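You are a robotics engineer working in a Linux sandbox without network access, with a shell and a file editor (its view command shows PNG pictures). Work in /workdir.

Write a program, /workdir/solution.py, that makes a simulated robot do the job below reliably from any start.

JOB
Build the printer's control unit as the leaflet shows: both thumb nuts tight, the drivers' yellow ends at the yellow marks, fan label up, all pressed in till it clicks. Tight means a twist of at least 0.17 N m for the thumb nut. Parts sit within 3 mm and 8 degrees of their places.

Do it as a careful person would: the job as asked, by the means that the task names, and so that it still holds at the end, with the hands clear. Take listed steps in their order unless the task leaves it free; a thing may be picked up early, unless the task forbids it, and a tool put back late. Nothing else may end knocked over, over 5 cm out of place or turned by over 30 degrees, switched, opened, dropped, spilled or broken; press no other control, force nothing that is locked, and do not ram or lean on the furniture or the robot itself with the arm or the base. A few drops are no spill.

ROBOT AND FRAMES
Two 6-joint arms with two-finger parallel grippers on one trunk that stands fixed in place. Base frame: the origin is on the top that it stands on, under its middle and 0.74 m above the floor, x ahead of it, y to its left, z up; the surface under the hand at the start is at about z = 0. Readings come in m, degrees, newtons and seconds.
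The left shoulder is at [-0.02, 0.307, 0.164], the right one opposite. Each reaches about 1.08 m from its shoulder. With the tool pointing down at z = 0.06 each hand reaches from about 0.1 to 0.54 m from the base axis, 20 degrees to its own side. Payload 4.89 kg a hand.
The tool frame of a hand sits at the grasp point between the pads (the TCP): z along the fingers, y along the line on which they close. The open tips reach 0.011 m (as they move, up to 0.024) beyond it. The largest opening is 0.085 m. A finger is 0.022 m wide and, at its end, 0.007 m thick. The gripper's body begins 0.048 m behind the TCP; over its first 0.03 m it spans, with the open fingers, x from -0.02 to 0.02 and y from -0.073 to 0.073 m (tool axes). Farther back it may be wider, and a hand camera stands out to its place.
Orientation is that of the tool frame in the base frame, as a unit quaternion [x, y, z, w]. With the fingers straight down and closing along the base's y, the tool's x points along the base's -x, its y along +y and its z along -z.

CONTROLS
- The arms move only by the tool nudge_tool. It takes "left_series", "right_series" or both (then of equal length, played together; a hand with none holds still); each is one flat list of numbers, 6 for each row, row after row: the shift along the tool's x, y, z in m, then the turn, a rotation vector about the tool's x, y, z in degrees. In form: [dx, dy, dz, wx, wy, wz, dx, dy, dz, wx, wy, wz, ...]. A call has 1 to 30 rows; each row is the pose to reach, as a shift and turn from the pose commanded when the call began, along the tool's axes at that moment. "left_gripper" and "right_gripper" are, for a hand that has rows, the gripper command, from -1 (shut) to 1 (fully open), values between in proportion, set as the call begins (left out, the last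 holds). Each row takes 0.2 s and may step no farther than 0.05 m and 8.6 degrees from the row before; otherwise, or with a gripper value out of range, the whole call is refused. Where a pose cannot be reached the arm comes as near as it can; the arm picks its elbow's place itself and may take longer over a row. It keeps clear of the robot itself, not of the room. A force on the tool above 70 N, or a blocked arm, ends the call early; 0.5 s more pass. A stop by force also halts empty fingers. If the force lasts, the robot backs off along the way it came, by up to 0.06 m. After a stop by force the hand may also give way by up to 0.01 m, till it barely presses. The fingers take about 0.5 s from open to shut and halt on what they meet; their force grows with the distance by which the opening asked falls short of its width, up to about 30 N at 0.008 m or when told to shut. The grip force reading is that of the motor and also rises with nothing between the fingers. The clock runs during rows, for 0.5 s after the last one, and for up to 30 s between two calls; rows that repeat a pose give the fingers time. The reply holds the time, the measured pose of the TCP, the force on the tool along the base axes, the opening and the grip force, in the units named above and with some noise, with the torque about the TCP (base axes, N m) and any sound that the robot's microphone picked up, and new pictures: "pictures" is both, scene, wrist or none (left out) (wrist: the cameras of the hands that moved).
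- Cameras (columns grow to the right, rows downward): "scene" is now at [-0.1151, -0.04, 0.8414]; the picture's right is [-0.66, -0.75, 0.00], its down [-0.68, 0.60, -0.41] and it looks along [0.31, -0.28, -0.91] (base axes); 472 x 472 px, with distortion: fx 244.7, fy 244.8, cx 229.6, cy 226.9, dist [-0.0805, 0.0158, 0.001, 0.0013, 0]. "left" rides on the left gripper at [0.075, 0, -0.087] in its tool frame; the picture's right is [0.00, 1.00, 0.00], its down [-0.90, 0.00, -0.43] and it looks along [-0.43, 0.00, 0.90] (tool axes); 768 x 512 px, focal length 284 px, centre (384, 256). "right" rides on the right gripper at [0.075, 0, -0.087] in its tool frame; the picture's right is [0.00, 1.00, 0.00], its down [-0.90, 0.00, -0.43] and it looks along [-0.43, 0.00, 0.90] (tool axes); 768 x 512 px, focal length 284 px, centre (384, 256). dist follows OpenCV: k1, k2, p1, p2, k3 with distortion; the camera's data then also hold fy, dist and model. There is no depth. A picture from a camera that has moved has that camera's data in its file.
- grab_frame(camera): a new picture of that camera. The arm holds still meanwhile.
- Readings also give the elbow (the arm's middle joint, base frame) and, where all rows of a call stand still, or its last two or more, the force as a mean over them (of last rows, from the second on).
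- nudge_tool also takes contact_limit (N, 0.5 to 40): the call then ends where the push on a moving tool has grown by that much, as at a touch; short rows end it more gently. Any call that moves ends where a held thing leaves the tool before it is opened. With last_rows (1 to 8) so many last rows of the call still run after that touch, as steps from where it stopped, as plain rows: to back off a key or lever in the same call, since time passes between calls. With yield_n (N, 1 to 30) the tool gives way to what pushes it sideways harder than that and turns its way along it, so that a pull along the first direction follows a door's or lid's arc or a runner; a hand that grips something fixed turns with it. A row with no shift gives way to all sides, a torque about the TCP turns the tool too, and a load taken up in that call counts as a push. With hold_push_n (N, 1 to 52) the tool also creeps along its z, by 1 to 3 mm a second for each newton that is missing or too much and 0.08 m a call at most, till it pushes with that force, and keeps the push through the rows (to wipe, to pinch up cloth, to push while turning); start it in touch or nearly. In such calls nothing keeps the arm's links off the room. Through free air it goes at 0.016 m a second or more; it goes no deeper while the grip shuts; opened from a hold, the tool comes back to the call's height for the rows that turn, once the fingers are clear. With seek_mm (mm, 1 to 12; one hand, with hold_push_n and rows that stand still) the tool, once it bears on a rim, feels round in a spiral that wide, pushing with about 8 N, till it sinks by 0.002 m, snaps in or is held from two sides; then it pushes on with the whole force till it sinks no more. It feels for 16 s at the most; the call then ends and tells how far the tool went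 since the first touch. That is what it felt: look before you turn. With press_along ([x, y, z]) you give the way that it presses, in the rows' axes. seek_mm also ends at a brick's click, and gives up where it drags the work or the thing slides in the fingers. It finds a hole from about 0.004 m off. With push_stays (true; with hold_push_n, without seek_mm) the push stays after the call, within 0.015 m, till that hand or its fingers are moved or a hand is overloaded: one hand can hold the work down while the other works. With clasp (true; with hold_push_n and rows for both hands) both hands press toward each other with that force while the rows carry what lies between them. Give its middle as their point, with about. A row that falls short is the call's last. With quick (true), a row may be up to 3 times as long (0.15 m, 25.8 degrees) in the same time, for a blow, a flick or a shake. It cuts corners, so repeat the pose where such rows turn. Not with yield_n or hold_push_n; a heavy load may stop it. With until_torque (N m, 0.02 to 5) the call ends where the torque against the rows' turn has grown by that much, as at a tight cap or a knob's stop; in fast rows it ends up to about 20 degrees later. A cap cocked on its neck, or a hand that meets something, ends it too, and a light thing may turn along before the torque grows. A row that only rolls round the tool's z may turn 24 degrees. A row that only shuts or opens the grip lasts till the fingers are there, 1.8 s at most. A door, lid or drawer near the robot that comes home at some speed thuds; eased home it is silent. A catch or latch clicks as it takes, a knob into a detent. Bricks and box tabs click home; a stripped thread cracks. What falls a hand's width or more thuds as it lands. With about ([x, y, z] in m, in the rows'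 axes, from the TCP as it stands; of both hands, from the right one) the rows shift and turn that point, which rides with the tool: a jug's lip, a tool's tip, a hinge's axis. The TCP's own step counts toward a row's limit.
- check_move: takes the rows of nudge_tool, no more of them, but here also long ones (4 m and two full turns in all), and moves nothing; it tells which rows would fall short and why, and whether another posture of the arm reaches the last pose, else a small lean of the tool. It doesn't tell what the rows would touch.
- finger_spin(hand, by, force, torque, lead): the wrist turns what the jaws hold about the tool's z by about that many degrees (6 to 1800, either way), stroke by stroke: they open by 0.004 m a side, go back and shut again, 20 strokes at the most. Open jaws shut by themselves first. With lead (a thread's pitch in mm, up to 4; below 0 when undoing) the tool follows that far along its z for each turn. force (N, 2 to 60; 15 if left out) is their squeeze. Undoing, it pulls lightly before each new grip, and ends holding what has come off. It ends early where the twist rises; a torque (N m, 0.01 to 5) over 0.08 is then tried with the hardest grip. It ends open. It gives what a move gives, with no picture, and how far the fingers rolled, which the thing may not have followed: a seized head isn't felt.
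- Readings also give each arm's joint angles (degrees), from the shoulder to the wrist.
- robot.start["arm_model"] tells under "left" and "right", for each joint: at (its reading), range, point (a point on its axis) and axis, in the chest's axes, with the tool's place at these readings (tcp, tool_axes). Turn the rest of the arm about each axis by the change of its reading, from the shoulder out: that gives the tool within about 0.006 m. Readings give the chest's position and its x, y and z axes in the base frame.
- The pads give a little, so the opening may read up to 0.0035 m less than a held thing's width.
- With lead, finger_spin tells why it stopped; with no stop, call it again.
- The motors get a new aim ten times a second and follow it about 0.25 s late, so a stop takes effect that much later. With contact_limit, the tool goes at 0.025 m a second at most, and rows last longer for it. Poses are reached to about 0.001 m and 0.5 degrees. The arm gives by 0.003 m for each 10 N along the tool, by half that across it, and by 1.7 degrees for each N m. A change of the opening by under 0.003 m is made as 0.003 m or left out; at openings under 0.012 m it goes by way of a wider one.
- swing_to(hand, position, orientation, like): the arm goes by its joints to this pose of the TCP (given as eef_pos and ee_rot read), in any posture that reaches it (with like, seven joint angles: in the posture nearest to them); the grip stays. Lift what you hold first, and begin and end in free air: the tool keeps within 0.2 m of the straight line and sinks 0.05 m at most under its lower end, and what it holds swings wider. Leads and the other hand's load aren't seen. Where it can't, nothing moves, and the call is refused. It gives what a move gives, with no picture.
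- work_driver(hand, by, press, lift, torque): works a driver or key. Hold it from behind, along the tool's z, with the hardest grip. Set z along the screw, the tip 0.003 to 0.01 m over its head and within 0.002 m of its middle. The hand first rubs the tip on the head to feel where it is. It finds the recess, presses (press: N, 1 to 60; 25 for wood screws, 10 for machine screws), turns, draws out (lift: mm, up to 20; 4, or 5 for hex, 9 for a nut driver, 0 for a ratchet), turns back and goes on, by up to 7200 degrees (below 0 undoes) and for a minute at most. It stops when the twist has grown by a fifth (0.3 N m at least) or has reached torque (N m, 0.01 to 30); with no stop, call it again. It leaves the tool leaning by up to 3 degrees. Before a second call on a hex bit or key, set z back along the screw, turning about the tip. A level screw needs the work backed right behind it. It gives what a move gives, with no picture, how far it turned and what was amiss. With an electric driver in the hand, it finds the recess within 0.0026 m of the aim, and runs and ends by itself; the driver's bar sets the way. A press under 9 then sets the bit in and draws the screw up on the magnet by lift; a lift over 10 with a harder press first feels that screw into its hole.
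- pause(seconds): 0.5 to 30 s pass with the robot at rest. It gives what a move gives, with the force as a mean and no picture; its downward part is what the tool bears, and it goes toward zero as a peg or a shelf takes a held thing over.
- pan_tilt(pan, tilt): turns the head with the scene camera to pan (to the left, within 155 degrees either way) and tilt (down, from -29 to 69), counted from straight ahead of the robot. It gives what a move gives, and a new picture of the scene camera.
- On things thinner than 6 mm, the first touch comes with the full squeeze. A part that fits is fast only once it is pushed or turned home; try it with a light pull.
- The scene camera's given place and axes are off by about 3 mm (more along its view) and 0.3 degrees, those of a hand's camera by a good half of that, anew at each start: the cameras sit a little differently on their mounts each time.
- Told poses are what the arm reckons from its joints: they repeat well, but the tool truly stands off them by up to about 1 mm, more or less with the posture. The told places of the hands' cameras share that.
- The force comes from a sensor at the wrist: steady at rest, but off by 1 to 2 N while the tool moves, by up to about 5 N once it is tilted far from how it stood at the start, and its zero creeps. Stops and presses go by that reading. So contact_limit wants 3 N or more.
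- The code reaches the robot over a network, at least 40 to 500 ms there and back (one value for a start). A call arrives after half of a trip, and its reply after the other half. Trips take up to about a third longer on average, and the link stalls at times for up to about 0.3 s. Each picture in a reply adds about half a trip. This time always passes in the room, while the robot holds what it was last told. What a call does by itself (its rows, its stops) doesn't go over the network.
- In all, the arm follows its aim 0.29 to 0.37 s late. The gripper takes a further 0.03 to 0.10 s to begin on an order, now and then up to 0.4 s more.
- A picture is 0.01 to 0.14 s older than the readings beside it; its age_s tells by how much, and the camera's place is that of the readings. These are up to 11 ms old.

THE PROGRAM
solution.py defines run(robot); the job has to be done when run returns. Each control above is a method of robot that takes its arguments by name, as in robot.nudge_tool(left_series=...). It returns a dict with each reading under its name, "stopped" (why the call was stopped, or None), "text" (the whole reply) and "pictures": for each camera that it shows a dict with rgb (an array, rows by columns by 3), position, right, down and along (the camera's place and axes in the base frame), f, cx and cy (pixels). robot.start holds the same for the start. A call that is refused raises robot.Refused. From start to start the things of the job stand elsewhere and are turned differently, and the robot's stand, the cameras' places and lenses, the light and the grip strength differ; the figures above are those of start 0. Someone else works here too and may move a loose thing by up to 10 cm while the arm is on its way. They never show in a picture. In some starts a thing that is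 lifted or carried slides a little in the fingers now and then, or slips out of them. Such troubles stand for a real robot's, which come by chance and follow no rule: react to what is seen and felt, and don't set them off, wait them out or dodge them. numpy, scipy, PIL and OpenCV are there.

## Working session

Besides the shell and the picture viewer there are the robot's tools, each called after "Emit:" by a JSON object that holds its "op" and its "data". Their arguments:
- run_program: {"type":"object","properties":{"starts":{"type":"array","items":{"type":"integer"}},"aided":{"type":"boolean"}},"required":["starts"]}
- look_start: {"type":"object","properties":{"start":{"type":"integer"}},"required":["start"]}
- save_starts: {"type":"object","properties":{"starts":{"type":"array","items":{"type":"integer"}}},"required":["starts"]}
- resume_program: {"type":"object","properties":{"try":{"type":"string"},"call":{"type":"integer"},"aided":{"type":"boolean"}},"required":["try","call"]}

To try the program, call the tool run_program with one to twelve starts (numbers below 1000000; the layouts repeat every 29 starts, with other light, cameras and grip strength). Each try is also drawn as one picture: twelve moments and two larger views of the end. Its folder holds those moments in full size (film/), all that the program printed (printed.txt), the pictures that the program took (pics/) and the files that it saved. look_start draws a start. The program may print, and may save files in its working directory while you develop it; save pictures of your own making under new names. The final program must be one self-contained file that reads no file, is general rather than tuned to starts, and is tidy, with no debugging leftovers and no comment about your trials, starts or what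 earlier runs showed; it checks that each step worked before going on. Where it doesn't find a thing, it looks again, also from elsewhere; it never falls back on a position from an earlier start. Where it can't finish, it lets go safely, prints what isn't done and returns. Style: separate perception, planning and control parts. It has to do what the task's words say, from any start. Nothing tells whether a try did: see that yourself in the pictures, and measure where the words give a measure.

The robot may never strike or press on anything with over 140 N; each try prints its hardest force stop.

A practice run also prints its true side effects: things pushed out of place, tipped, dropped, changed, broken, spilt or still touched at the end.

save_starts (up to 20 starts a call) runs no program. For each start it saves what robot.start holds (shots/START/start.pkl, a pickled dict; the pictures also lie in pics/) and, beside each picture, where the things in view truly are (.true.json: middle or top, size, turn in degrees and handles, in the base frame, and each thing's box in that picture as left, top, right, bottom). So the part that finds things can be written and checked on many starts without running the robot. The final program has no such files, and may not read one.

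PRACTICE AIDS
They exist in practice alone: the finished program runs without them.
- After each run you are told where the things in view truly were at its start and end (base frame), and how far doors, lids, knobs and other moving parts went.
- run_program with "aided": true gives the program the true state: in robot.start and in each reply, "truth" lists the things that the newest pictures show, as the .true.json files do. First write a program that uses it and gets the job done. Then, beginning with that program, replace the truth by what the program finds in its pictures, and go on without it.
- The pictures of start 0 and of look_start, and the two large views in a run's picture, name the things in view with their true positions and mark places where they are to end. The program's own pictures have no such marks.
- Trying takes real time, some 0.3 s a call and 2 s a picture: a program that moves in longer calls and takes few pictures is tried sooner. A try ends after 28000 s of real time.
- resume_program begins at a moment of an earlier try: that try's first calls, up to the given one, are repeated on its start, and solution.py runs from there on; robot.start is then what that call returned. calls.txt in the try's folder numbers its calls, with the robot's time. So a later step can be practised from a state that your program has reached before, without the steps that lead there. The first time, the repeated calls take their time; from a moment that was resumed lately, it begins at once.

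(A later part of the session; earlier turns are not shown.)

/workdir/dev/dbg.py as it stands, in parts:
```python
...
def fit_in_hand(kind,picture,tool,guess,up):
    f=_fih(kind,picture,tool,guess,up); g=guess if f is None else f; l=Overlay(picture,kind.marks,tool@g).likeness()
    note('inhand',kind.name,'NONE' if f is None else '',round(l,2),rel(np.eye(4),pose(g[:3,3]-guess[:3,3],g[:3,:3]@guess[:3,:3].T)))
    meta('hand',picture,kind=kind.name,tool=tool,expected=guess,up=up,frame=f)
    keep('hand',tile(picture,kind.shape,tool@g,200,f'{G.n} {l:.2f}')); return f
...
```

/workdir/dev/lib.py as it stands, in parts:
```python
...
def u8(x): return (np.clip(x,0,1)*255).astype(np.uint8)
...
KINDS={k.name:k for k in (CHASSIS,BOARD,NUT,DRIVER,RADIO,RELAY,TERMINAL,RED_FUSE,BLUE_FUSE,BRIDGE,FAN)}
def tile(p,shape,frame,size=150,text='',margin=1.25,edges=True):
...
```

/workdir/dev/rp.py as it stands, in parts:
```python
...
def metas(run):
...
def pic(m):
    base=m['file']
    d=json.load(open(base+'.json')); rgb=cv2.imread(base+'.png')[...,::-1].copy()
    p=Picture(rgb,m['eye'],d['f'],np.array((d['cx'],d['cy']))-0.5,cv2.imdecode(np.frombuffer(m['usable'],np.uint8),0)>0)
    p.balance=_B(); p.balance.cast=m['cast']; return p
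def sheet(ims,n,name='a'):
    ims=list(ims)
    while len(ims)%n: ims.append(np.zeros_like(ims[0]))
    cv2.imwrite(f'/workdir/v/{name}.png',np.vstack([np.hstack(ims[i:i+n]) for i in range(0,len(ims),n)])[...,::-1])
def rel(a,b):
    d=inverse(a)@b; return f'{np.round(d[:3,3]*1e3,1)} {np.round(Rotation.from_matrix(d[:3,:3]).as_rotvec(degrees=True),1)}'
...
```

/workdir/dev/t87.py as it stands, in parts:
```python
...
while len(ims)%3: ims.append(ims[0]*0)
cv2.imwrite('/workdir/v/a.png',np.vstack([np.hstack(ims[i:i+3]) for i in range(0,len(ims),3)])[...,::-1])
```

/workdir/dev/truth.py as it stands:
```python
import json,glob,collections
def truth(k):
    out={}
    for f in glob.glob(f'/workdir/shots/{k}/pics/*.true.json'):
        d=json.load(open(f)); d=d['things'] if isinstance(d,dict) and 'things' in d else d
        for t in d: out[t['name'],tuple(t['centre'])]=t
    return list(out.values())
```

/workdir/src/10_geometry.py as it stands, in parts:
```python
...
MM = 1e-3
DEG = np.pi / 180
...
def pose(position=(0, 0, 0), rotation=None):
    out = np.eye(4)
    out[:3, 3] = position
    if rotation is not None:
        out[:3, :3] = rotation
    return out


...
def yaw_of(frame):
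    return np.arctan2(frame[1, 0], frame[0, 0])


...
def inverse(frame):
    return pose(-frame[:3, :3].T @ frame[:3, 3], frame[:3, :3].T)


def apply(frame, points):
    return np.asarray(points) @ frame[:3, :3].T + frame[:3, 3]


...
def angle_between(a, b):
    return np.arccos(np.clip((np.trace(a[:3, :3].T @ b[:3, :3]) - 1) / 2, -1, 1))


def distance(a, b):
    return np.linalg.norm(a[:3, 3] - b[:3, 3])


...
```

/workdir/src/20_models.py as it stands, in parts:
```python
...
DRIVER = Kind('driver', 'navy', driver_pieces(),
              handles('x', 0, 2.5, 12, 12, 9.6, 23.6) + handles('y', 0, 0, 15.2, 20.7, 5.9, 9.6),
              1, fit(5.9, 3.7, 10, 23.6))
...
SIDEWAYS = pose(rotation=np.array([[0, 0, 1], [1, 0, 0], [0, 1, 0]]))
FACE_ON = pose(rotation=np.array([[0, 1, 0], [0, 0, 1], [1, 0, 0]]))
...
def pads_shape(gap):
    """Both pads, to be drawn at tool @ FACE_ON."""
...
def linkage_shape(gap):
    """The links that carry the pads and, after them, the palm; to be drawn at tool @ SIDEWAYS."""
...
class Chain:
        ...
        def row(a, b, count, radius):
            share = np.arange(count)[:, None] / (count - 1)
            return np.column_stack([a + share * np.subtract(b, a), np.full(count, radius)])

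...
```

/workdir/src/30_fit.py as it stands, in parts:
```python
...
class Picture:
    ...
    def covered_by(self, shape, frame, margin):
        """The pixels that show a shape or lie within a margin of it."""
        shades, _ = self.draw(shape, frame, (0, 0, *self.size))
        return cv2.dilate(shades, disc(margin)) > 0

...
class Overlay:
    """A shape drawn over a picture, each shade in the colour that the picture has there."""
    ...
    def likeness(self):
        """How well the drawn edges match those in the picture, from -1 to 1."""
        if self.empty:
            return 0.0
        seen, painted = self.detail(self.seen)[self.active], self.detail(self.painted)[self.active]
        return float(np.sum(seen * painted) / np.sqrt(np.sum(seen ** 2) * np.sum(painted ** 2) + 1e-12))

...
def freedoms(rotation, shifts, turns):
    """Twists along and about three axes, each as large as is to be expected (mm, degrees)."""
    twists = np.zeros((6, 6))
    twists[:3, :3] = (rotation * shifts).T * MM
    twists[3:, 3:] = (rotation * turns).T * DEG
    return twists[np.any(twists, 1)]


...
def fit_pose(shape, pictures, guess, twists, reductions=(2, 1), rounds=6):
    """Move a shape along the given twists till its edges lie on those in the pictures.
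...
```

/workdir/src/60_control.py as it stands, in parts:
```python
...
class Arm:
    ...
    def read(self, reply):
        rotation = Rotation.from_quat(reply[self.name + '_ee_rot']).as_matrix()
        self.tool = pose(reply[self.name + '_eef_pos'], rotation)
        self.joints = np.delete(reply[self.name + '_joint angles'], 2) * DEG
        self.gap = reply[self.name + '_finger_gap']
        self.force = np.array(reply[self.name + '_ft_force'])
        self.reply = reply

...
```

```bash
cd /workdir; cat dev/lib.py | head -40; cat > dev/t93.py <<'E'
# in-hand fits vs truth
exec(open('/workdir/dev/rp.py').read())
ims=[]; E=[]
for r in sum((RUNS(x) for x in sys.argv[1].split(',')),[]):
    last=None
    for m in metas(r):
        if m['tag']=='hand' and (len(sys.argv)<3 or m['kind'] in sys.argv[2].split(',')):
            k=KINDS[m['kind']]; p=pic(m); e=m['expected']
            if last is not None and last['kind']==m['kind'] and np.allclose(last['up'],m['up']): e=last['e']
            m['e']=e; last=m
            gap=[x for x in metas.cache[r] if x['tag']=='pic' and x['n']==m['n']][0]['gap'] if hasattr(metas,'cache') else None
            f=FIT(k,p,m,e) if 'FIT' in globals() else fit_in_hand(k,p,m['tool'],e,m['up']); g=e if f is None else f
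            l=Overlay(p,k.marks,m['tool']@g).likeness(); c=apply(m['tool']@g,k.shape.centre)
            T=sorted(m['truth'],key=lambda t:np.linalg.norm(np.array(t['centre'])-c))[0]
            err=(c-np.array(T['centre']))@m['tool'][:3,:3]*1e3; tilt=np.arccos(np.clip((m['tool']@g)[2,2],-1,1))/DEG-T.get('tilt',0)
            E.append((*err,tilt,l))
            if f is None or np.abs(err).max()>1.8 or abs(tilt)>3 or distance(f,e)>2.5*MM or angle_between(f,e)>0.002:
                print(r[-3:],m['n'],m['kind'],'NONE' if f is None else '',round(l,2),rel(np.eye(4),pose(g[:3,3]-e[:3,3],g[:3,:3]@e[:3,:3].T)),'ERR',np.round(err,1),round(tilt,1))
                ims.append(tile(p,k.shape,m['tool']@g,190,f"{r[-3:]} {m['n']} {l:.2f}"))
E=np.array(E); print(len(E),np.median(E,0).round(2),np.median(np.abs(E),0).round(2))
if ims: sheet(ims[:40],8)
E
time python dev/t93.py 018
```

```text
import sys,json,glob,time,pickle,os
sys.path.insert(0,'/workdir/dev')
import vw
from truth import truth
for _f in sorted(glob.glob('/workdir/src/*.py')): exec(compile(open(_f).read(),_f,'exec'))
np.set_printoptions(precision=3,suppress=True,linewidth=170)
def start(k): return pickle.load(open(f'/workdir/shots/{k}/start.pkl','rb'))
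def unpack(t): return Picture(t[0],t[1],t[2],t[3],t[4])
def data(path):
    D=[(tag,h,unpack(p),S,e) for tag,h,p,S,e in pickle.load(open(path,'rb'))]; B={'left':WhiteBalance(),'right':WhiteBalance()}
    for d in D: d[2].usable=d[2].usable&~d[2].behind(d[3]); d[2].balance=B[d[1]]; B[d[1]].learn(d[2])
    return D
def u8(x): return (np.clip(x,0,1)*255).astype(np.uint8)
CHASSIS=unit_kind([])
KINDS={k.name:k for k in (CHASSIS,BOARD,NUT,DRIVER,RADIO,RELAY,TERMINAL,RED_FUSE,BLUE_FUSE,BRIDGE,FAN)}
def tile(p,shape,frame,size=150,text='',margin=1.25,edges=True):
    l,t,r,b=p.window(shape,frame,2,clip=False); h=int(max(r-l,b-t)*margin/2)+2; cu,cv=(l+r)//2,(t+b)//2
    w=(cu-h,cv-h,cu+h,cv+h); f=max(1,int(np.ceil(size/(2*h))))
    M=np.array([[f,0,-w[0]*f+(f-1)/2],[0,f,-w[1]*f+(f-1)/2]],float)
    im=cv2.warpAffine(u8((p.rgb/255.)**0.8),M,(2*h*f,2*h*f),flags=cv2.INTER_CUBIC)
    if edges:
        sh,_=p.draw(shape,frame,w,f); e=(sh!=np.roll(sh,1,0))|(sh!=np.roll(sh,1,1))
        im[e]=(im[e]*0.45+np.array([255,0,255])*0.55).astype(np.uint8)
    im=cv2.resize(im,(size,size),interpolation=cv2.INTER_AREA)
    cv2.putText(im,text,(2,10),0,0.35,(255,255,0),1); return im
def survey_data(k):
    D=[d for d in data(sorted(glob.glob(f'/workdir/runs/0[01][8923]_start{k}/data.pkl'))[-1]) if d[0]=='survey']; T={}
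    for t in truth(k)+[t for d in D if isinstance(d[4],list) for t in d[4]]: T[t['name'],tuple(t['centre'])]=t
    return [d[2] for d in D],list(T.values())
TRUE_NAME={'board':'control board','thumb nut':'thumb nut','driver':'stepper driver','radio':'radio module','relay':'relay','terminal block':'terminal block','red fuse':'blade fuse','blue fuse':'blade fuse','fan bridge':'fan bridge','fan':'board fan'}
class FakeRobot:
    def __init__(s,k): s.start=start(k); s.Refused=Exception
def fake_arms(k):
    r=FakeRobot(k); a,b=Arm(r,'left'),Arm(r,'right'); a.other,b.other=b,a
    for x in (a,b): x.joints=x.park_joints; x.tool=x.aim=x.chain.tool(x.joints)
    return a,b
BASES=[np.array((0.06,0.42,0.164)),np.array((0.06,-0.42,0.164))]
120 20 board  0.66 [ 0.7 -0.3 -0.3] [-0.   3.5 -0. ] ERR [-0.  -0.4 -0.5] -0.6
120 21 board  0.64 [ 0.8 -0.4 -0.3] [ 0.   3.6 -0. ] ERR [ 0.3 -1.5 -0. ] -0.8
120 50 driver  0.43 [-1.1 -0.1 -0.4] [-0. -0.  0.] ERR [-2.1 -0.5 -0.4] -0.8
120 89 driver  0.78 [-1.   2.   0.9] [0. 0. 0.] ERR [-1.   2.   1.3] -0.2
120 148 driver  0.67 [-5.5 -0.   1.9] [  0.  -18.6   0. ] ERR [-1.6  0.2  2.9] 17.5
120 197 driver  0.6 [-0.5  0.   5.5] [ 0. -0. -0.] ERR [-0.6  0.3  5.3] -0.9
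120 208 driver  0.61 [-0.3  0.2  5.7] [0. 0. 0.] ERR [-0.1  0.5  5.4] -0.8
120 219 driver  0.6 [-0.4 -0.   5.7] [ 0.  0. -0.] ERR [ 0.1 -0.   6. ] -0.8
120 279 driver  0.56 [-0.5  0.1  5.1] [0. 0. 0.] ERR [-0.3 -0.2  5.5] -0.8
120 290 driver  0.53 [0.  0.2 5. ] [-0. -0. -0.] ERR [-0.1  0.3  5.2] -0.9
120 301 driver  0.57 [-0.3 -0.1  5.9] [-0.  0.  0.] ERR [-0.2  0.1  5.6] 0.1
120 312 driver  0.63 [-0.2  0.1  4.1] [ 0. -0. -0.] ERR [1.  0.4 4.2] 0.2
120 323 driver  0.58 [ 0.1 -0.   5.2] [0. 0. 0.] ERR [0.3 0.3 5.2] 0.0
120 334 driver  0.6 [ 0.  -0.1  4.7] [0. 0. 0.] ERR [-0.2 -0.1  4.7] 0.0
130 20 board  0.58 [-0.4 -1.1  2.6] [-0.  0. -0.] ERR [-0.8 -1.1 -3.6] -0.9
130 21 board  0.76 [-0.7 -0.7  6.1] [-0.  -1.3 -0. ] ERR [-1.5 -0.4 -0.8] 0.2
130 76 driver  0.7 [-0.3  0.4  4.2] [ 0. -0. -0.] ERR [-0.8  0.4  4.6] -0.8
130 91 driver  0.8 [-1.7  0.7 -0.1] [-0. -0.  0.] ERR [-2.4  0.2  1.5] -1.7
131 19 board  0.65 [-1.3 -0.3  0.5] [ 0. -0.  0.] ERR [-0.6 -0.4  2.3] 0.2
131 54 driver  0.89 [-1.4 -2.   0.4] [-0.  0.  0.] ERR [-0.7 -2.   0.2] 0.2
131 68 driver  0.7 [-0.4  0.9  1. ] [ 0.  -3.8  0. ] ERR [-0.3  1.2  1.2] 4.0
131 84 driver  0.77 [0.2 0.3 0.1] [-0. -0. -0.] ERR [0.2 0.1 0.8] 6.9
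131 96 driver  0.74 [-0.5 -1.3 -0.4] [-0.  0. -0.] ERR [-0.5 -1.8  0.5] -0.8
131 145 driver  0.76 [-1.7 -1.4 -0.4] [-0.  -8.4 -0. ] ERR [-0.  -1.3  0.3] 8.6
131 204 driver  0.78 [-0.1  0.2 -0. ] [-0.  0.  0.] ERR [-1.   0.7  1.5] -6.5
131 230 driver  0.57 [-0.2  0.8  6.8] [-0.  0.  0.] ERR [-0.3  1.2  7.2] 0.2
131 339 radio  0.59 [ 1.7 -0.2  1. ] [ 0. -0.  0.] ERR [ 0.4 -0.4  2. ] 0.2
131 422 radio  0.68 [-1.2 -0.2 -0.2] [-0. -0.  0.] ERR [-2.3 -0.1  1.4] -0.8
133 20 board  0.72 [-0.4 -0.6  0.2] [0. 0. 0.] ERR [ 0.6 -0.1  2.4] 0.1
133 21 board  0.76 [ 0.7 -0.2 -0.9] [0. 0. 0.] ERR [1.9 0.6 2. ] 0.1
133 232 radio NONE 0.28 [0. 0. 0.] [0. 0. 0.] ERR [-0.8 -0.6 -0. ] 0.3
133 233 radio  0.46 [ 4.9 -1.2  8.1] [-0.  10.2  0. ] ERR [ 1.2 -1.1  8.6] 10.3
133 265 radio NONE 0.31 [0. 0. 0.] [0. 0. 0.] ERR [-1.  -0.6  0.5] 0.2
133 275 radio  0.74 [-0.6  0.2 -0.5] [0. 0. 0.] ERR [-0.4  0.5  0.7] -6.9
134 149 radio  0.85 [ 0.  -0.9 -0.1] [-0.  0.  0.] ERR [ 0.2 -1.8  0.9] -0.8
136 153 radio  0.69 [-1.6  0.5  0. ] [-0.  0.  0.] ERR [ 1.3  0.8 -2.3] -10.7
138 109 driver  0.86 [ 0.4 -0.8  0.3] [ 0. -0.  0.] ERR [ 1.8 -0.8 -0.1] 0.1
138 209 radio  0.6 [ 1.2 -0.1  0.8] [-0.  0. -0.] ERR [ 0.2  0.2 -2.2] 0.1
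138 210 radio  0.57 [ 1.5 -0.1  0.8] [ 0. -0.  0.] ERR [ 1.3  0.6 -2. ] 0.1
162 [-0.21 -0.1   0.27  0.05  0.75] [0.55 0.45 0.46 0.34 0.75]
real	1m14.826s
user	1m34.050s
sys	0m0.687s
```

```bash
cd /workdir; cat > dev/t94.py <<'E'
# painted model vs picture for in-hand fits: RUN:n ...
exec(open('/workdir/dev/rp.py').read())
rows=[]
for a in sys.argv[1:]:
    r,n=a.split(':'); M=[m for m in metas(r) if m['tag']=='hand' and m['n']==int(n)][0]
    k=KINDS[M['kind']]; p=pic(M); e=M['expected']; T=M['tool']; row=[]
    f0,l0=fit_pose(k.marks,[p],T@e,freedoms(T[:3,:3],(1.5,0.5,1.5),(0,0,0)),(1,))
    for f in (T@e,f0,T@M['frame']):
        o=Overlay(p,k.marks,f); w=o.window; print(a,round(o.likeness(),2),rel(T@e,f))
        c=np.array([(w[0]+w[2])//2,(w[1]+w[3])//2]) if not row else c
        def cut(im):
            full=np.zeros((512,768,3),np.float32); full[w[1]:w[3],w[0]:w[2]]=im
            return cv2.resize(u8(full[c[1]-55:c[1]+55,c[0]-40:c[0]+40]**0.6),None,fx=3.5,fy=3.5,interpolation=cv2.INTER_CUBIC)
        if not row: row.append(cut(o.seen*(0.5+0.5*o.usable[...,None])))
        row.append(cut(o.painted))
    rows.append(np.hstack(row))
cv2.imwrite('/workdir/v/a.png',np.vstack(rows)[...,::-1])
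E
python dev/t94.py 018_start131:230 018_start120:197 018_start131:145
```

```text
018_start131:230 0.56 [0. 0. 0.] [0. 0. 0.]
018_start131:230 0.58 [-0.5  0.3 -0.2] [0. 0. 0.]
018_start131:230 0.57 [ 0.8 -0.2 -6.8] [ 0. -0.  0.]
018_start120:197 0.56 [0. 0. 0.] [0. 0. 0.]
018_start120:197 0.57 [ 0.1 -0.9 -0.6] [0. 0. 0.]
018_start120:197 0.6 [ 0.  -0.5 -5.5] [-0.  0. -0.]
018_start131:145 0.59 [0. 0. 0.] [0. 0. 0.]
018_start131:145 0.61 [-0.5  0.   0.1] [0. 0. 0.]
018_start131:145 0.76 [-1.4 -1.7  0.4] [-8.4 -0.   0. ]
```

View /workdir/v/a.png

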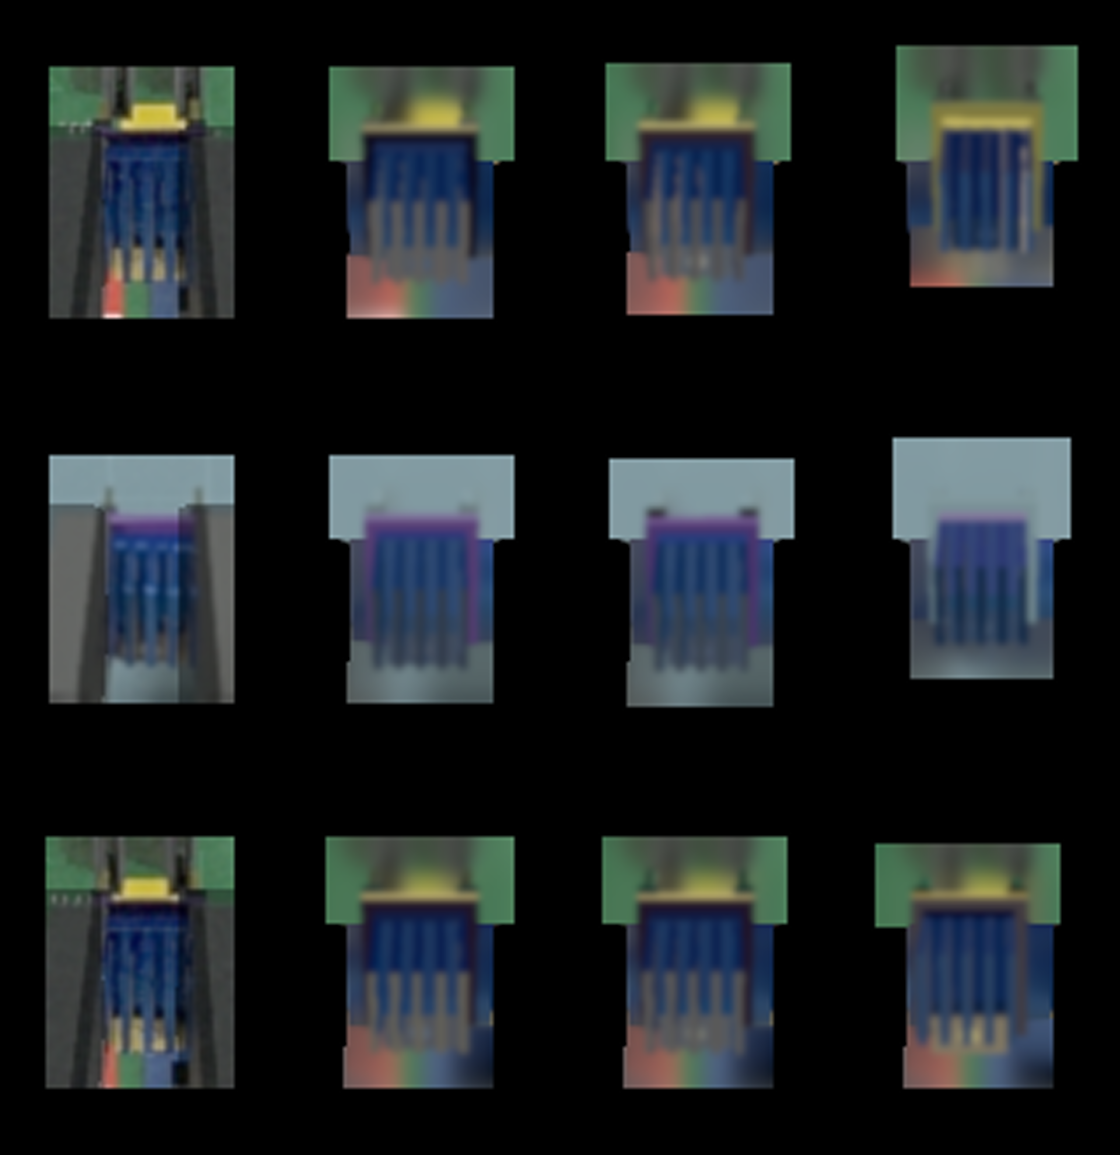

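```bash
cd /workdir; sed -n 60,140p src/10_geometry.py; cat dev/opt.py dev/t92.py
```

```text
def shifted(frame, offset):
    return pose(frame[:3, 3] + offset, frame[:3, :3])


def axes_from(z, y):
    z = unit(z)
    y = unit(y - z * np.dot(y, z))
    return np.column_stack([np.cross(y, z), y, z])


def angle_between(a, b):
    return np.arccos(np.clip((np.trace(a[:3, :3].T @ b[:3, :3]) - 1) / 2, -1, 1))


def distance(a, b):
    return np.linalg.norm(a[:3, 3] - b[:3, 3])


def twisted(frame, twist, centre):
    """The frame shifted by twist[:3] and turned by twist[3:] about a point."""
    rotation = Rotation.from_rotvec(twist[3:]).as_matrix()
    return pose(centre - rotation @ centre + twist[:3], rotation) @ frame


Piece = namedtuple('Piece', 'material outline z0 z1')


def block(material, x, y, width, depth, z0, z1):
    """An upright box; all measures in mm."""
    corners = np.array([(-1, -1), (1, -1), (1, 1), (-1, 1)]) * (width / 2, depth / 2)
    return [Piece(material, (corners + (x, y)) * MM, z0 * MM, z1 * MM)]


def rod(material, x, y, radius, z0, z1, sides=12):
    """An upright round or hexagonal rod; all measures in mm."""
    angles = np.arange(sides) * 2 * np.pi / sides
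    corners = radius * np.column_stack([np.cos(angles), np.sin(angles)])
    return [Piece(material, (corners + (x, y)) * MM, z0 * MM, z1 * MM)]


def socket(material, x, y, width, depth, z0, z1, wall):
    """Four walls round an opening; all measures in mm."""
    pieces = block(material + ' floor', x, y, width - 2 * wall, depth - 2 * wall, z0, z0 + 0.3)
    for side in (-1, 1):
        pieces += block(material, x + side * (width - wall) / 2, y, wall, depth, z0, z1)
        pieces += block(material, x, y + side * (depth - wall) / 2, width - 2 * wall, wall, z0, z1)
    return pieces


class Shape:
    """Upright prisms. Faces of one material that look the same way share a shade."""

    def __init__(self, pieces):
        self.pieces = pieces
        vertices, normals, outlines, shade_of, shades = [], [], [], [], {}
        for piece in pieces:
            n, first = len(piece.outline), len(vertices)
            vertices += [(x, y, z) for z in (piece.z0, piece.z1) for x, y in piece.outline]
            faces = [(range(n, 2 * n), UP)]
            if piece.z1 - piece.z0 > 0.35 * MM:
                faces.append((range(n), -UP))
                for i in range(n):
                    j = (i + 1) % n
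                    dx, dy = piece.outline[j] - piece.outline[i]
                    faces.append(((i, j, n + j, n + i), unit((dy, -dx, 0))))
            for corners, normal in faces:
                key = piece.material, tuple(np.round(normal * 2.2).astype(int))
                shade_of.append(shades.setdefault(key, len(shades) + 1))
                outlines.append(first + np.array(corners))
                normals.append(normal)
        self.vertices, self.normals, self.shade_of = np.array(vertices), np.array(normals), np.array(shade_of)
        most = max(map(len, outlines))
        self.faces = np.array([outline.take(range(most), mode='clip') for outline in outlines])
        self.anchors = self.vertices[self.faces[:, 0]]
        self.materials = np.array(['open'] + [material.split()[0] for material, _ in shades])
        self.low, self.high = self.vertices.min(0), self.vertices.max(0)
        self.centre = (self.low + self.high) / 2
        self.radius = np.linalg.norm(self.high - self.low) / 2
        volumes = [cv2.contourArea(np.float32(p.outline / MM)) * (p.z1 - p.z0) for p in pieces]
        self.mass_centre = np.average([(*p.outline.mean(0), (p.z0 + p.z1) / 2) for p in pieces], 0, volumes)
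exec(open('/workdir/dev/rp.py').read())
def optimise(make,P,samples,rounds=2,steps=None):
    """samples: [picture, frame, twists]"""
    P=dict(P)
    def refit():
        sh=Shape(make(**P))
        for s in samples: s[1],_=fit_pose(sh,[s[0]],s[1],s[2],(1,),4)
    def score(Q):
        sh=Shape(make(**Q)); return np.mean([Overlay(p,sh,f).likeness() for p,f,_ in samples])
    for r in range(rounds):
        refit(); best=score(P)
        for k in (steps or P):
            d=(steps or {}).get(k,0.3)/(1+r)
            for sg in (1,-1):
                moved=False
                for _ in range(6):
                    Q=dict(P); Q[k]=P[k]+sg*d; s=score(Q)
                    if s>best+1e-4: best,P,moved=s,Q,True
                    else: break
                if moved: break
        print(round(best,4),{k:round(v,2) for k,v in P.items()},flush=True)
    return P
def samples_of(kind,runs,tags=('see','hand'),test=lambda m:True,limit=40):
    out=[]
    for r in runs:
        for m in metas(r):
            if m['tag'] in tags and m['kind']==kind and test(m): out.append(m)
    out=[out[i] for i in np.unique(np.linspace(0,len(out)-1,limit).astype(int))]
    return [[pic(m),m['frame'],ON_TABLE] if m['tag']=='see' else [pic(m),m['tool']@m['expected'],freedoms(m['tool'][:3,:3],(1.5,.5,1.5),(0,0,0))] for m in out]
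exec(open('/workdir/dev/opt.py').read())
cv2.setNumThreads(1)
def make(w=24,d=22,z0=8.3,z1=10,cw=16.6,cd=19.5,ct=19.4,r=4.4,a0=23,top=37.5,sp=21,cx=0,cy=0):
    return (pin_headers(sp, 8, z0) + block('black pcb', 0, 0, w, d, z0, z1) + block('steel', cx, cy, cw, cd, z1, ct) + rod('brass nut', 0, 0, 3, ct, a0, 6) + rod('black antenna', 0, 0, r, a0, top))
P=dict(w=24,d=22,z0=8.3,z1=10,cw=16.6,cd=19.5,ct=19.4,r=4.4,a0=23,top=37.5,sp=21)
up=sys.argv[1]=='up'
S=samples_of('radio',RUNS('018'),('see',),lambda m:(m['frame'][2,2]>0.9)==up and any(t['name']=='radio module' and np.linalg.norm(np.array(t['centre'][:2])-apply(m['frame'],RADIO.shape.centre)[:2])<0.005 for t in m['truth']),24)
sh=Shape(make(**P))
if up:
  for s in S:
    o=sorted((fit_pose(sh,[s[0]],s[1]@flat_pose(0,0,0,a),ON_TABLE) for a in (0,np.pi/2)),key=lambda x:-x[1]); print(f'{o[0][1]:.2f}/{o[1][1]:.2f}{"*"*int(angle_between(o[0][0],s[1])>1)}',end=' '); s[1]=o[0][0]
print(len(S)); optimise(make,P,S,2)
```

```bash
cd /workdir; cat > dev/t95.py <<'E'
# raw zooms of driver pictures
exec(open('/workdir/dev/rp.py').read())
ims=[]
M=[m for r in RUNS('018') for m in metas(r) if m['tag'] in('hand','see') and m['kind']=='driver']
H=[m for m in M if m['tag']=='hand']; S=[m for m in M if m['tag']=='see' and m['frame'][2,2]>0.9]; L=[m for m in M if m['tag']=='see' and m['frame'][2,2]<0.9]
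for m in H[::len(H)//10][:10]+S[::len(S)//5][:5]+L[::len(L)//5][:5]:
    f=m['tool']@m['expected'] if m['tag']=='hand' else m['frame']
    p=pic(m); p.rgb=u8((p.rgb/255.)**0.75); ims.append(tile(p,DRIVER.shape,f,260,'',1.05,False))
sheet(ims,5)
E
python dev/t95.py
```

```text
(no output)
```

View /workdir/v/a.png

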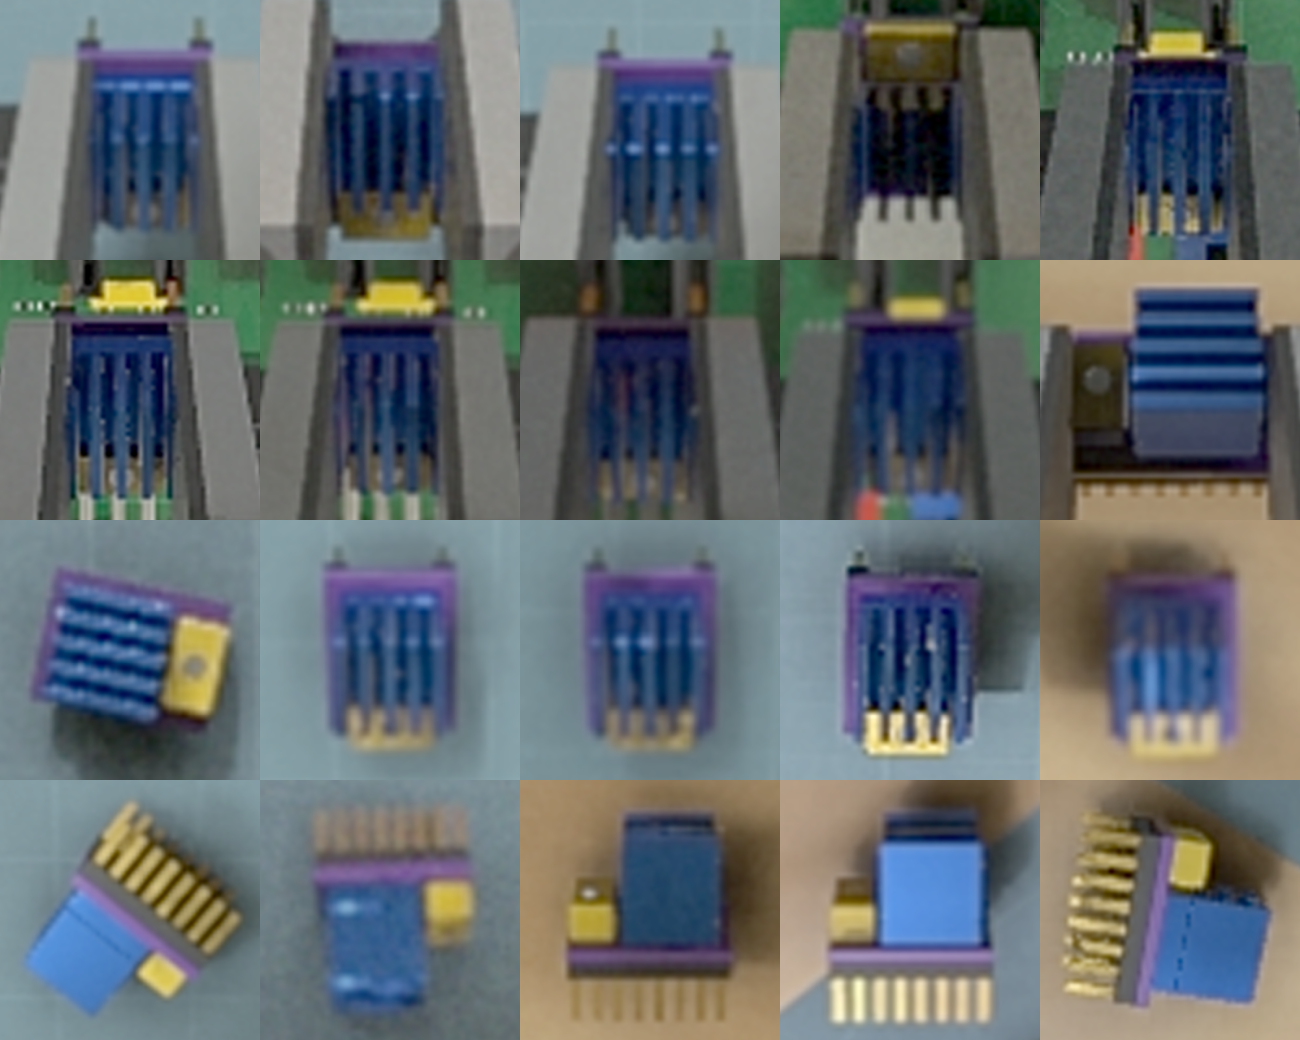

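```bash
cd /workdir; cat > dev/t96.py <<'E'
exec(open('/workdir/dev/rp.py').read())
ims=[]
for r in RUNS('018'):
    ms=metas(r); out={'left':[],'right':[]}; op={'left':[],'right':[]}
    for m in ms:
        if m['tag']=='pic':
            closed=m['gap']<0.06; D=(out if closed else op)[m['hand']]
            if len(D)>=(7 if closed else 6): continue
            p=pic(m); T=m['tool']; p.usable=~p.covered_by(linkage_shape(m['gap']),T@SIDEWAYS,0)
            f,l=fit_pose(pads_shape(m['gap']),[p],T@FACE_ON,freedoms(T[:3,:3],(2,2,0 if closed else 2),(0,0,0)),(3,2,1))
            D.append((*((inverse(T)@f)[:3,3]*1e3),l))
    for h in out:
        for nm,D in (('open',op),('shut',out)):
            if D[h]: A=np.array(D[h]); print(r[-3:],h,nm,'x',A[:,0].round(1),'y',A[:,1].round(1),'z',np.median(A[:,2]).round(1),'L',np.median(A[:,3]).round(2))
E
python dev/t96.py | sed 's/  */ /g'
```

```text
120 left open x [ 0.1 -0.1 0.5 -0.1 0.6 0.2] y [ 0.1 -0.2 -0. -0.5 -0.4 -0.5] z -0.3 L 0.92
120 left shut x [-0.5 -0.5 -1.4 -0.9 -1.3 -1.1 0.3] y [-0.7 -0.6 -0. -0.5 -0.6 -0. -0.6] z 0.0 L 0.64
120 right open x [ 0.7 -0.5 -0.5 0.6 -1. 0.3] y [0.5 0.3 0.3 0.5 0.9 0.3] z 0.1 L 0.94
120 right shut x [-1.4 -1.2 0.1 1.7 1.4 -0.3 1.7] y [1.5 2.1 2. 0.6 1. 1.6 0.8] z 0.0 L 0.83
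129 left open x [-0.5 -0.8 -2.5] y [-0.1 -0.1 0.2] z 0.7 L 0.89
129 right open x [0.7 0.8 0.5 0.4 1.3] y [-0.4 0.6 0.5 -0.5 0.7] z -0.7 L 0.91
130 left open x [-0.4 -0. -0. -0.1 -0.2 -0.2] y [-0.2 -0. 0.3 0. -0.1 0.1] z -0.6 L 0.89
130 right open x [-0.1 -0.5 -0.4 -0.1 -0.8 -0.5] y [ 0.4 -0.7 -0.5 0.4 -0.9 -0.5] z -0.1 L 0.92
130 right shut x [-1.4 -1.4 -0.1 -2.2 -1.4 -2.1 -1.5] y [-0.5 -0.5 -0. -0. 0.8 -0.4 0.7] z 0.0 L 0.8
131 left open x [ 0. -0.1 -0.6 0. -0.2 -0.3] y [0.1 0.2 0.6 0.4 0.7 0. ] z -0.1 L 0.9
131 left shut x [-1.2 -0.8 -1.4 0.7 0.8 -1.6 1.1] y [0.7 0.7 0.8 1.5 0.3 1. 0.1] z 0.0 L 0.65
131 right open x [-0.9 0.7 0.5 -0.6 0.6 0.6] y [ 0. -0.3 -0.5 -0.1 -1.2 -0.5] z -0.0 L 0.94
131 right shut x [-1.1 -0.8 -0.8 -0.1 0.2 0.1 -2.6] y [-2.4 -1.5 -1.1 0. -0.1 -0.3 -0.2] z 0.0 L 0.81
132 left open x [-0. 0.1 0.8 -0. 0.7 -0.4] y [ 0.1 -0.2 -0.4 -0.3 -0.7 -0.6] z 0.0 L 0.88
132 left shut x [-0.6 -0.8 0.1 -0.4 -0.8 -0.1 -0.4] y [-0.4 -0.7 -1.5 -1. -0.3 -1.2 -1. ] z 0.0 L 0.74
132 right open x [ 0.4 -0.2 -0.2 0.4 -0. -0.1] y [-0.5 0.5 0.1 -0.5 0.7 0.3] z -0.1 L 0.94
132 right shut x [-0.4 -0.7 -0.8] y [-0.8 0.8 1. ] z -0.0 L 0.83
133 left open x [-0.3 0. 0.1 -0.3 0.1 -0.4] y [ 0.2 0.3 -0.3 0.7 -0.1 -0.2] z 0.1 L 0.93
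133 left shut x [-0.7 -0.7 -1.7 -1.4 0.4 -0.2 -1.1] y [-0.3 -0.4 0.5 0.3 -0.8 -0.8 0.2] z 0.0 L 0.76
133 right open x [ 0.4 -0.5 0. 0.2 0.4 -0.2] y [-0.5 0.6 0.5 -0.6 1.2 1. ] z -0.5 L 0.96
133 right shut x [-0.] y [-0.4] z 0.0 L 0.94
134 left open x [-0. -0.3 0.5 -0.5 0.8 0.7] y [-0.1 -0.4 -0.2 -0.4 -0.5 -0.3] z -0.2 L 0.91
134 left shut x [-0.7 -0.3 -1.5 1.2 0.2 0.7 -0.5] y [-0.4 -0.3 -0.3 -1.1 -1.3 -1.2 -1.1] z 0.0 L 0.79
134 right open x [ 0.3 -0.6 -0.5 0.5 -0.5 -0.5] y [-0. 0.6 0.8 0.2 1. 0.5] z -0.1 L 0.95
134 right shut x [-0.8 -1.2 -1.2] y [ 1.2 -0.2 1.6] z 0.0 L 0.87
136 left open x [-0.2 -0.6 -0.4 -1. -0.4 -1. ] y [ 0.2 0.2 -0.2 0.5 -0.2 0.1] z -0.3 L 0.93
136 left shut x [-1.2 -1.6 -0.9 -0.3 -1.9 -2.2 1.4] y [ 0. -0. -0.1 -1.1 -0.3 -0.3 0.4] z 0.0 L 0.72
136 right open x [-0.4 0.3 0.1 0. 0.7 0.6] y [-0.9 0.5 0.4 -0.8 0.4 0.4] z -0.0 L 0.96
136 right shut x [0.3] y [0.6] z 0.0 L 0.81
137 left open x [ 0. 0.1 -0.1 -0.2 0.1 -0.7] y [ 0.4 0.3 -0.2 0.5 -0.2 -0.5] z -0.3 L 0.89
137 left shut x [-0.9 -0.4 -2.1 -1.7 0.8 -1.5 -1.5] y [-0.2 -0.4 -0.2 0.3 -0.6 -0.1 0.2] z 0.0 L 0.64
137 right open x [0.2 0.3 0.3 0.4 0.8 0.7] y [-0.5 0.4 0.5 -0.4 0.3 0.4] z -0.1 L 0.94
137 right shut x [-0.1 0.2 -0.9] y [-0.1 0.5 0.3] z 0.0 L 0.89
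138 left open x [-0. -0.2 -0.6 -0.1 0.1 -0.4] y [ 0.1 0. -0.3 0.6 0.2 -0.6] z -0.2 L 0.94
138 left shut x [-0.9 -1.1 -1.5 -2.5 -2. -2.5 -1.2] y [ 0.6 0.7 -0.4 -0.1 -0. -0. 0.6] z 0.0 L 0.86
138 right open x [-0.2 0.5 0.7 -0.1 0.7 0.2] y [-0.9 0.1 -0.1 -0.6 -0.2 0. ] z 0.1 L 0.9
138 right shut x [ 0.7 -0.8 -0.8 0.3 0.9 -0.4 -1.7] y [-0.9 -0.5 -0.3 -0.7 -0.8 -0.5 -0.2] z 0.0 L 0.78
```

```bash
cd /workdir; cat > dev/t97.py <<'E'
exec(open('/workdir/dev/rp.py').read())
for r in ('018_start131','018_start120'):
    ms=metas(r); n=0; first={}
    for m in ms:
        if m['tag']=='pic' and m['hand']=='right' and n<22:
            n+=1; T=m['tool']; mount=inverse(T)@m['eye']; first.setdefault('m',mount)
            p=pic(m); p.usable=~p.covered_by(linkage_shape(m['gap']),T@SIDEWAYS,0); closed=m['gap']<0.06
            f,l=fit_pose(pads_shape(m['gap']),[p],T@FACE_ON,freedoms(T[:3,:3],(2,2,0),(0,0,0)),(3,2,1))
            print(m['n'],round(m['gap']*1e3),'mount',((mount-first['m'])[:3,3]*1e3).round(1),round(angle_between(mount,first['m'])/DEG,2),'pads',((inverse(T)@f)[:2,3]*1e3).round(1),'yaw',round(yaw_of(T)/DEG),T[:3,3].round(2),T[2,:2].round(1))
E
python dev/t97.py | sed 's/  */ /g'
```

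```text
7 85 mount [0. 0. 0.] 0.0 pads [-0.9 0. ] yaw -135 [ 0.4 -0.2 0.3] [ 0.3 -0. ]
8 85 mount [ 1.2 -0.6 0. ] 0.25 pads [ 0.6 -0.3] yaw 135 [ 0.4 -0.5 0.3] [ 0.3 -0. ]
9 85 mount [ 1.2 -0.7 0.5] 0.17 pads [ 0.5 -0.5] yaw 135 [ 0.4 -0.7 0.3] [ 0.3 -0. ]
10 85 mount [ 0.4 -0. -0.2] 0.14 pads [-0.6 -0.1] yaw -135 [ 0.5 -0.8 0.3] [0.3 0. ]
11 85 mount [ 1.2 -1.4 0.4] 0.28 pads [ 0.7 -1.2] yaw 90 [ 0.3 -0.9 0.3] [0.3 0. ]
12 85 mount [ 1.1 -0.6 0.2] 0.31 pads [ 0.6 -0.5] yaw 120 [ 0.23 -0.12 0.11] [0.4 0. ]
48 85 mount [ 1. -1.6 0.1] 0.29 pads [ 0.4 -1.5] yaw 60 [ 0.38 -0.04 0.07] [0. 0.]
54 20 mount [ 0.2 -2.1 -0.3] 0.39 pads [-1.1 -2.4] yaw 0 [ 0.34 -0.03 0.08] [ 0.8 -0. ]
91 85 mount [ 1.1 -1.3 0.7] 0.31 pads [ 0.7 -0.9] yaw 88 [ 0.36 -0.39 0.07] [0.9 0. ]
96 21 mount [ 1. -1.5 -0.6] 0.32 pads [-0.8 -1.5] yaw 90 [ 0.37 -0.32 0.08] [-0.6 0. ]
129 85 mount [ 1. -0.9 1. ] 0.23 pads [ 0.6 -0.9] yaw 90 [ 0.36 -0.4 0.07] [0.9 0. ]
134 20 mount [ 0.9 -1. -0.3] 0.21 pads [-0.8 -1.1] yaw 90 [ 0.36 -0.33 0.08] [-0.6 0. ]
217 85 mount [-0.2 0.2 -0.2] 0.15 pads [-0.7 0. ] yaw -135 [ 0.37 -0.16 0.3 ] [0.3 0. ]
218 85 mount [ 1.3 -0.5 0. ] 0.19 pads [ 0.8 -0.3] yaw 135 [ 0.36 -0.45 0.3 ] [0.3 0. ]
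219 85 mount [ 1.2 -0.4 0.3] 0.22 pads [ 0.7 -0.5] yaw 135 [ 0.37 -0.66 0.3 ] [ 0.3 -0. ]
220 85 mount [ 0.3 -0.2 -0.1] 0.12 pads [-0.6 -0.3] yaw -135 [ 0.47 -0.76 0.3 ] [0.3 0. ]
221 85 mount [ 1.3 -1.4 0.7] 0.24 pads [ 0.8 -1.2] yaw 90 [ 0.27 -0.86 0.3 ] [0.3 0. ]
222 85 mount [ 1.3 -0.8 0.3] 0.2 pads [ 0.8 -0.9] yaw 120 [ 0.22 -0.12 0.11] [0.4 0. ]
223 85 mount [ 1.1 -1.5 -0.1] 0.25 pads [ 0.7 -1.2] yaw 90 [ 0.37 -0.39 0.07] [ 0. -0.]
275 85 mount [-0.1 0. -0.1] 0.09 pads [-0.8 -0.2] yaw -135 [ 0.39 -0.25 0.28] [0.3 0. ]
276 85 mount [ 0.9 -0.2 0.3] 0.23 pads [ 0.4 -0.2] yaw 135 [ 0.39 -0.55 0.28] [ 0.3 -0. ]
277 85 mount [ 1.3 -0.5 0.4] 0.19 pads [ 0.7 -0.5] yaw 135 [ 0.39 -0.75 0.28] [0.3 0. ]
7 85 mount [0. 0. 0.] 0.0 pads [0.7 0.5] yaw -135 [ 0.4 -0.2 0.3] [0.3 0. ]
8 85 mount [-1.2 -0.1 -0.7] 0.12 pads [-0.5 0.3] yaw 135 [ 0.4 -0.5 0.3] [0.3 0. ]
9 85 mount [-1.1 -0. -0.4] 0.11 pads [-0.4 0.3] yaw 135 [ 0.4 -0.7 0.3] [0.3 0. ]
10 85 mount [-0.1 0.1 -0.2] 0.15 pads [0.6 0.5] yaw -135 [ 0.5 -0.8 0.3] [ 0.3 -0. ]
11 85 mount [-1.7 0.4 -0.8] 0.06 pads [-1.1 0.9] yaw 90 [ 0.3 -0.9 0.3] [0.3 0. ]
12 85 mount [-0.5 -0.1 -0.4] 0.11 pads [0.3 0.3] yaw 180 [ 0.23 -0.36 0.1 ] [ 0.4 -0. ]
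32 85 mount [-1.4 1.3 -1. ] 0.15 pads [-0.7 2.1] yaw -12 [ 0.33 -0.49 0.07] [-0. 0.]
38 12 mount [-0.3 0.6 -0.7] 0.22 pads [-1.4 1.5] yaw -90 [ 0.34 -0.49 0.09] [ 0. -0.]
74 85 mount [-0.3 0.5 -0.3] 0.19 pads [0.7 0.9] yaw -135 [ 0.36 -0.16 0.3 ] [0.3 0. ]
75 85 mount [-1.1 -0.2 -0.3] 0.06 pads [-0.2 0.3] yaw 135 [ 0.36 -0.46 0.3 ] [0.3 0. ]
76 85 mount [-1.2 0.2 -0.4] 0.16 pads [-0.4 0.6] yaw 135 [ 0.36 -0.66 0.3 ] [ 0.3 -0. ]
77 85 mount [-0.1 0.2 -0.2] 0.18 pads [0.6 0.6] yaw -135 [ 0.46 -0.76 0.3 ] [0.3 0. ]
78 85 mount [-1.6 0.4 -0.6] 0.14 pads [-0.9 1. ] yaw 90 [ 0.27 -0.85 0.3 ] [ 0.3 -0. ]
79 85 mount [-0.9 -0. -0.2] 0.16 pads [0.1 0.3] yaw 180 [ 0.23 -0.36 0.1 ] [0.4 0. ]
80 85 mount [-0.6 -0.2 -0.4] 0.1 pads [0.2 0.3] yaw -180 [ 0.34 -0.55 0.07] [ 0. -0.]
82 85 mount [-0.7 1.4 -0.5] 0.24 pads [0.2 1.9] yaw -39 [ 0.3 -0.54 0.07] [ 0. -0.]
89 20 mount [-0.8 1.5 -0.5] 0.14 pads [-1.2 2.1] yaw -30 [ 0.29 -0.06 0.08] [0. 0.]
95 85 mount [-0.9 1.6 -0.4] 0.17 pads [-0.1 2.2] yaw -30 [ 0.31 -0.07 0.07] [0. 0.]
100 20 mount [-0.4 1.5 -0.3] 0.16 pads [0.1 2. ] yaw -60 [ 0.25 -0.06 0.08] [0.8 0. ]
136 85 mount [-0.2 0. -0.1] 0.1 pads [0.6 0.5] yaw -135 [ 0.38 -0.24 0.28] [ 0.3 -0. ]
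137 85 mount [-1.2 -0.3 -0.7] 0.08 pads [-0.4 0.2] yaw 135 [ 0.38 -0.54 0.28] [0.3 0. ]
138 85 mount [-1.3 -0.4 -0.4] 0.08 pads [-0.7 0.1] yaw 135 [ 0.38 -0.75 0.28] [0.3 0. ]
```

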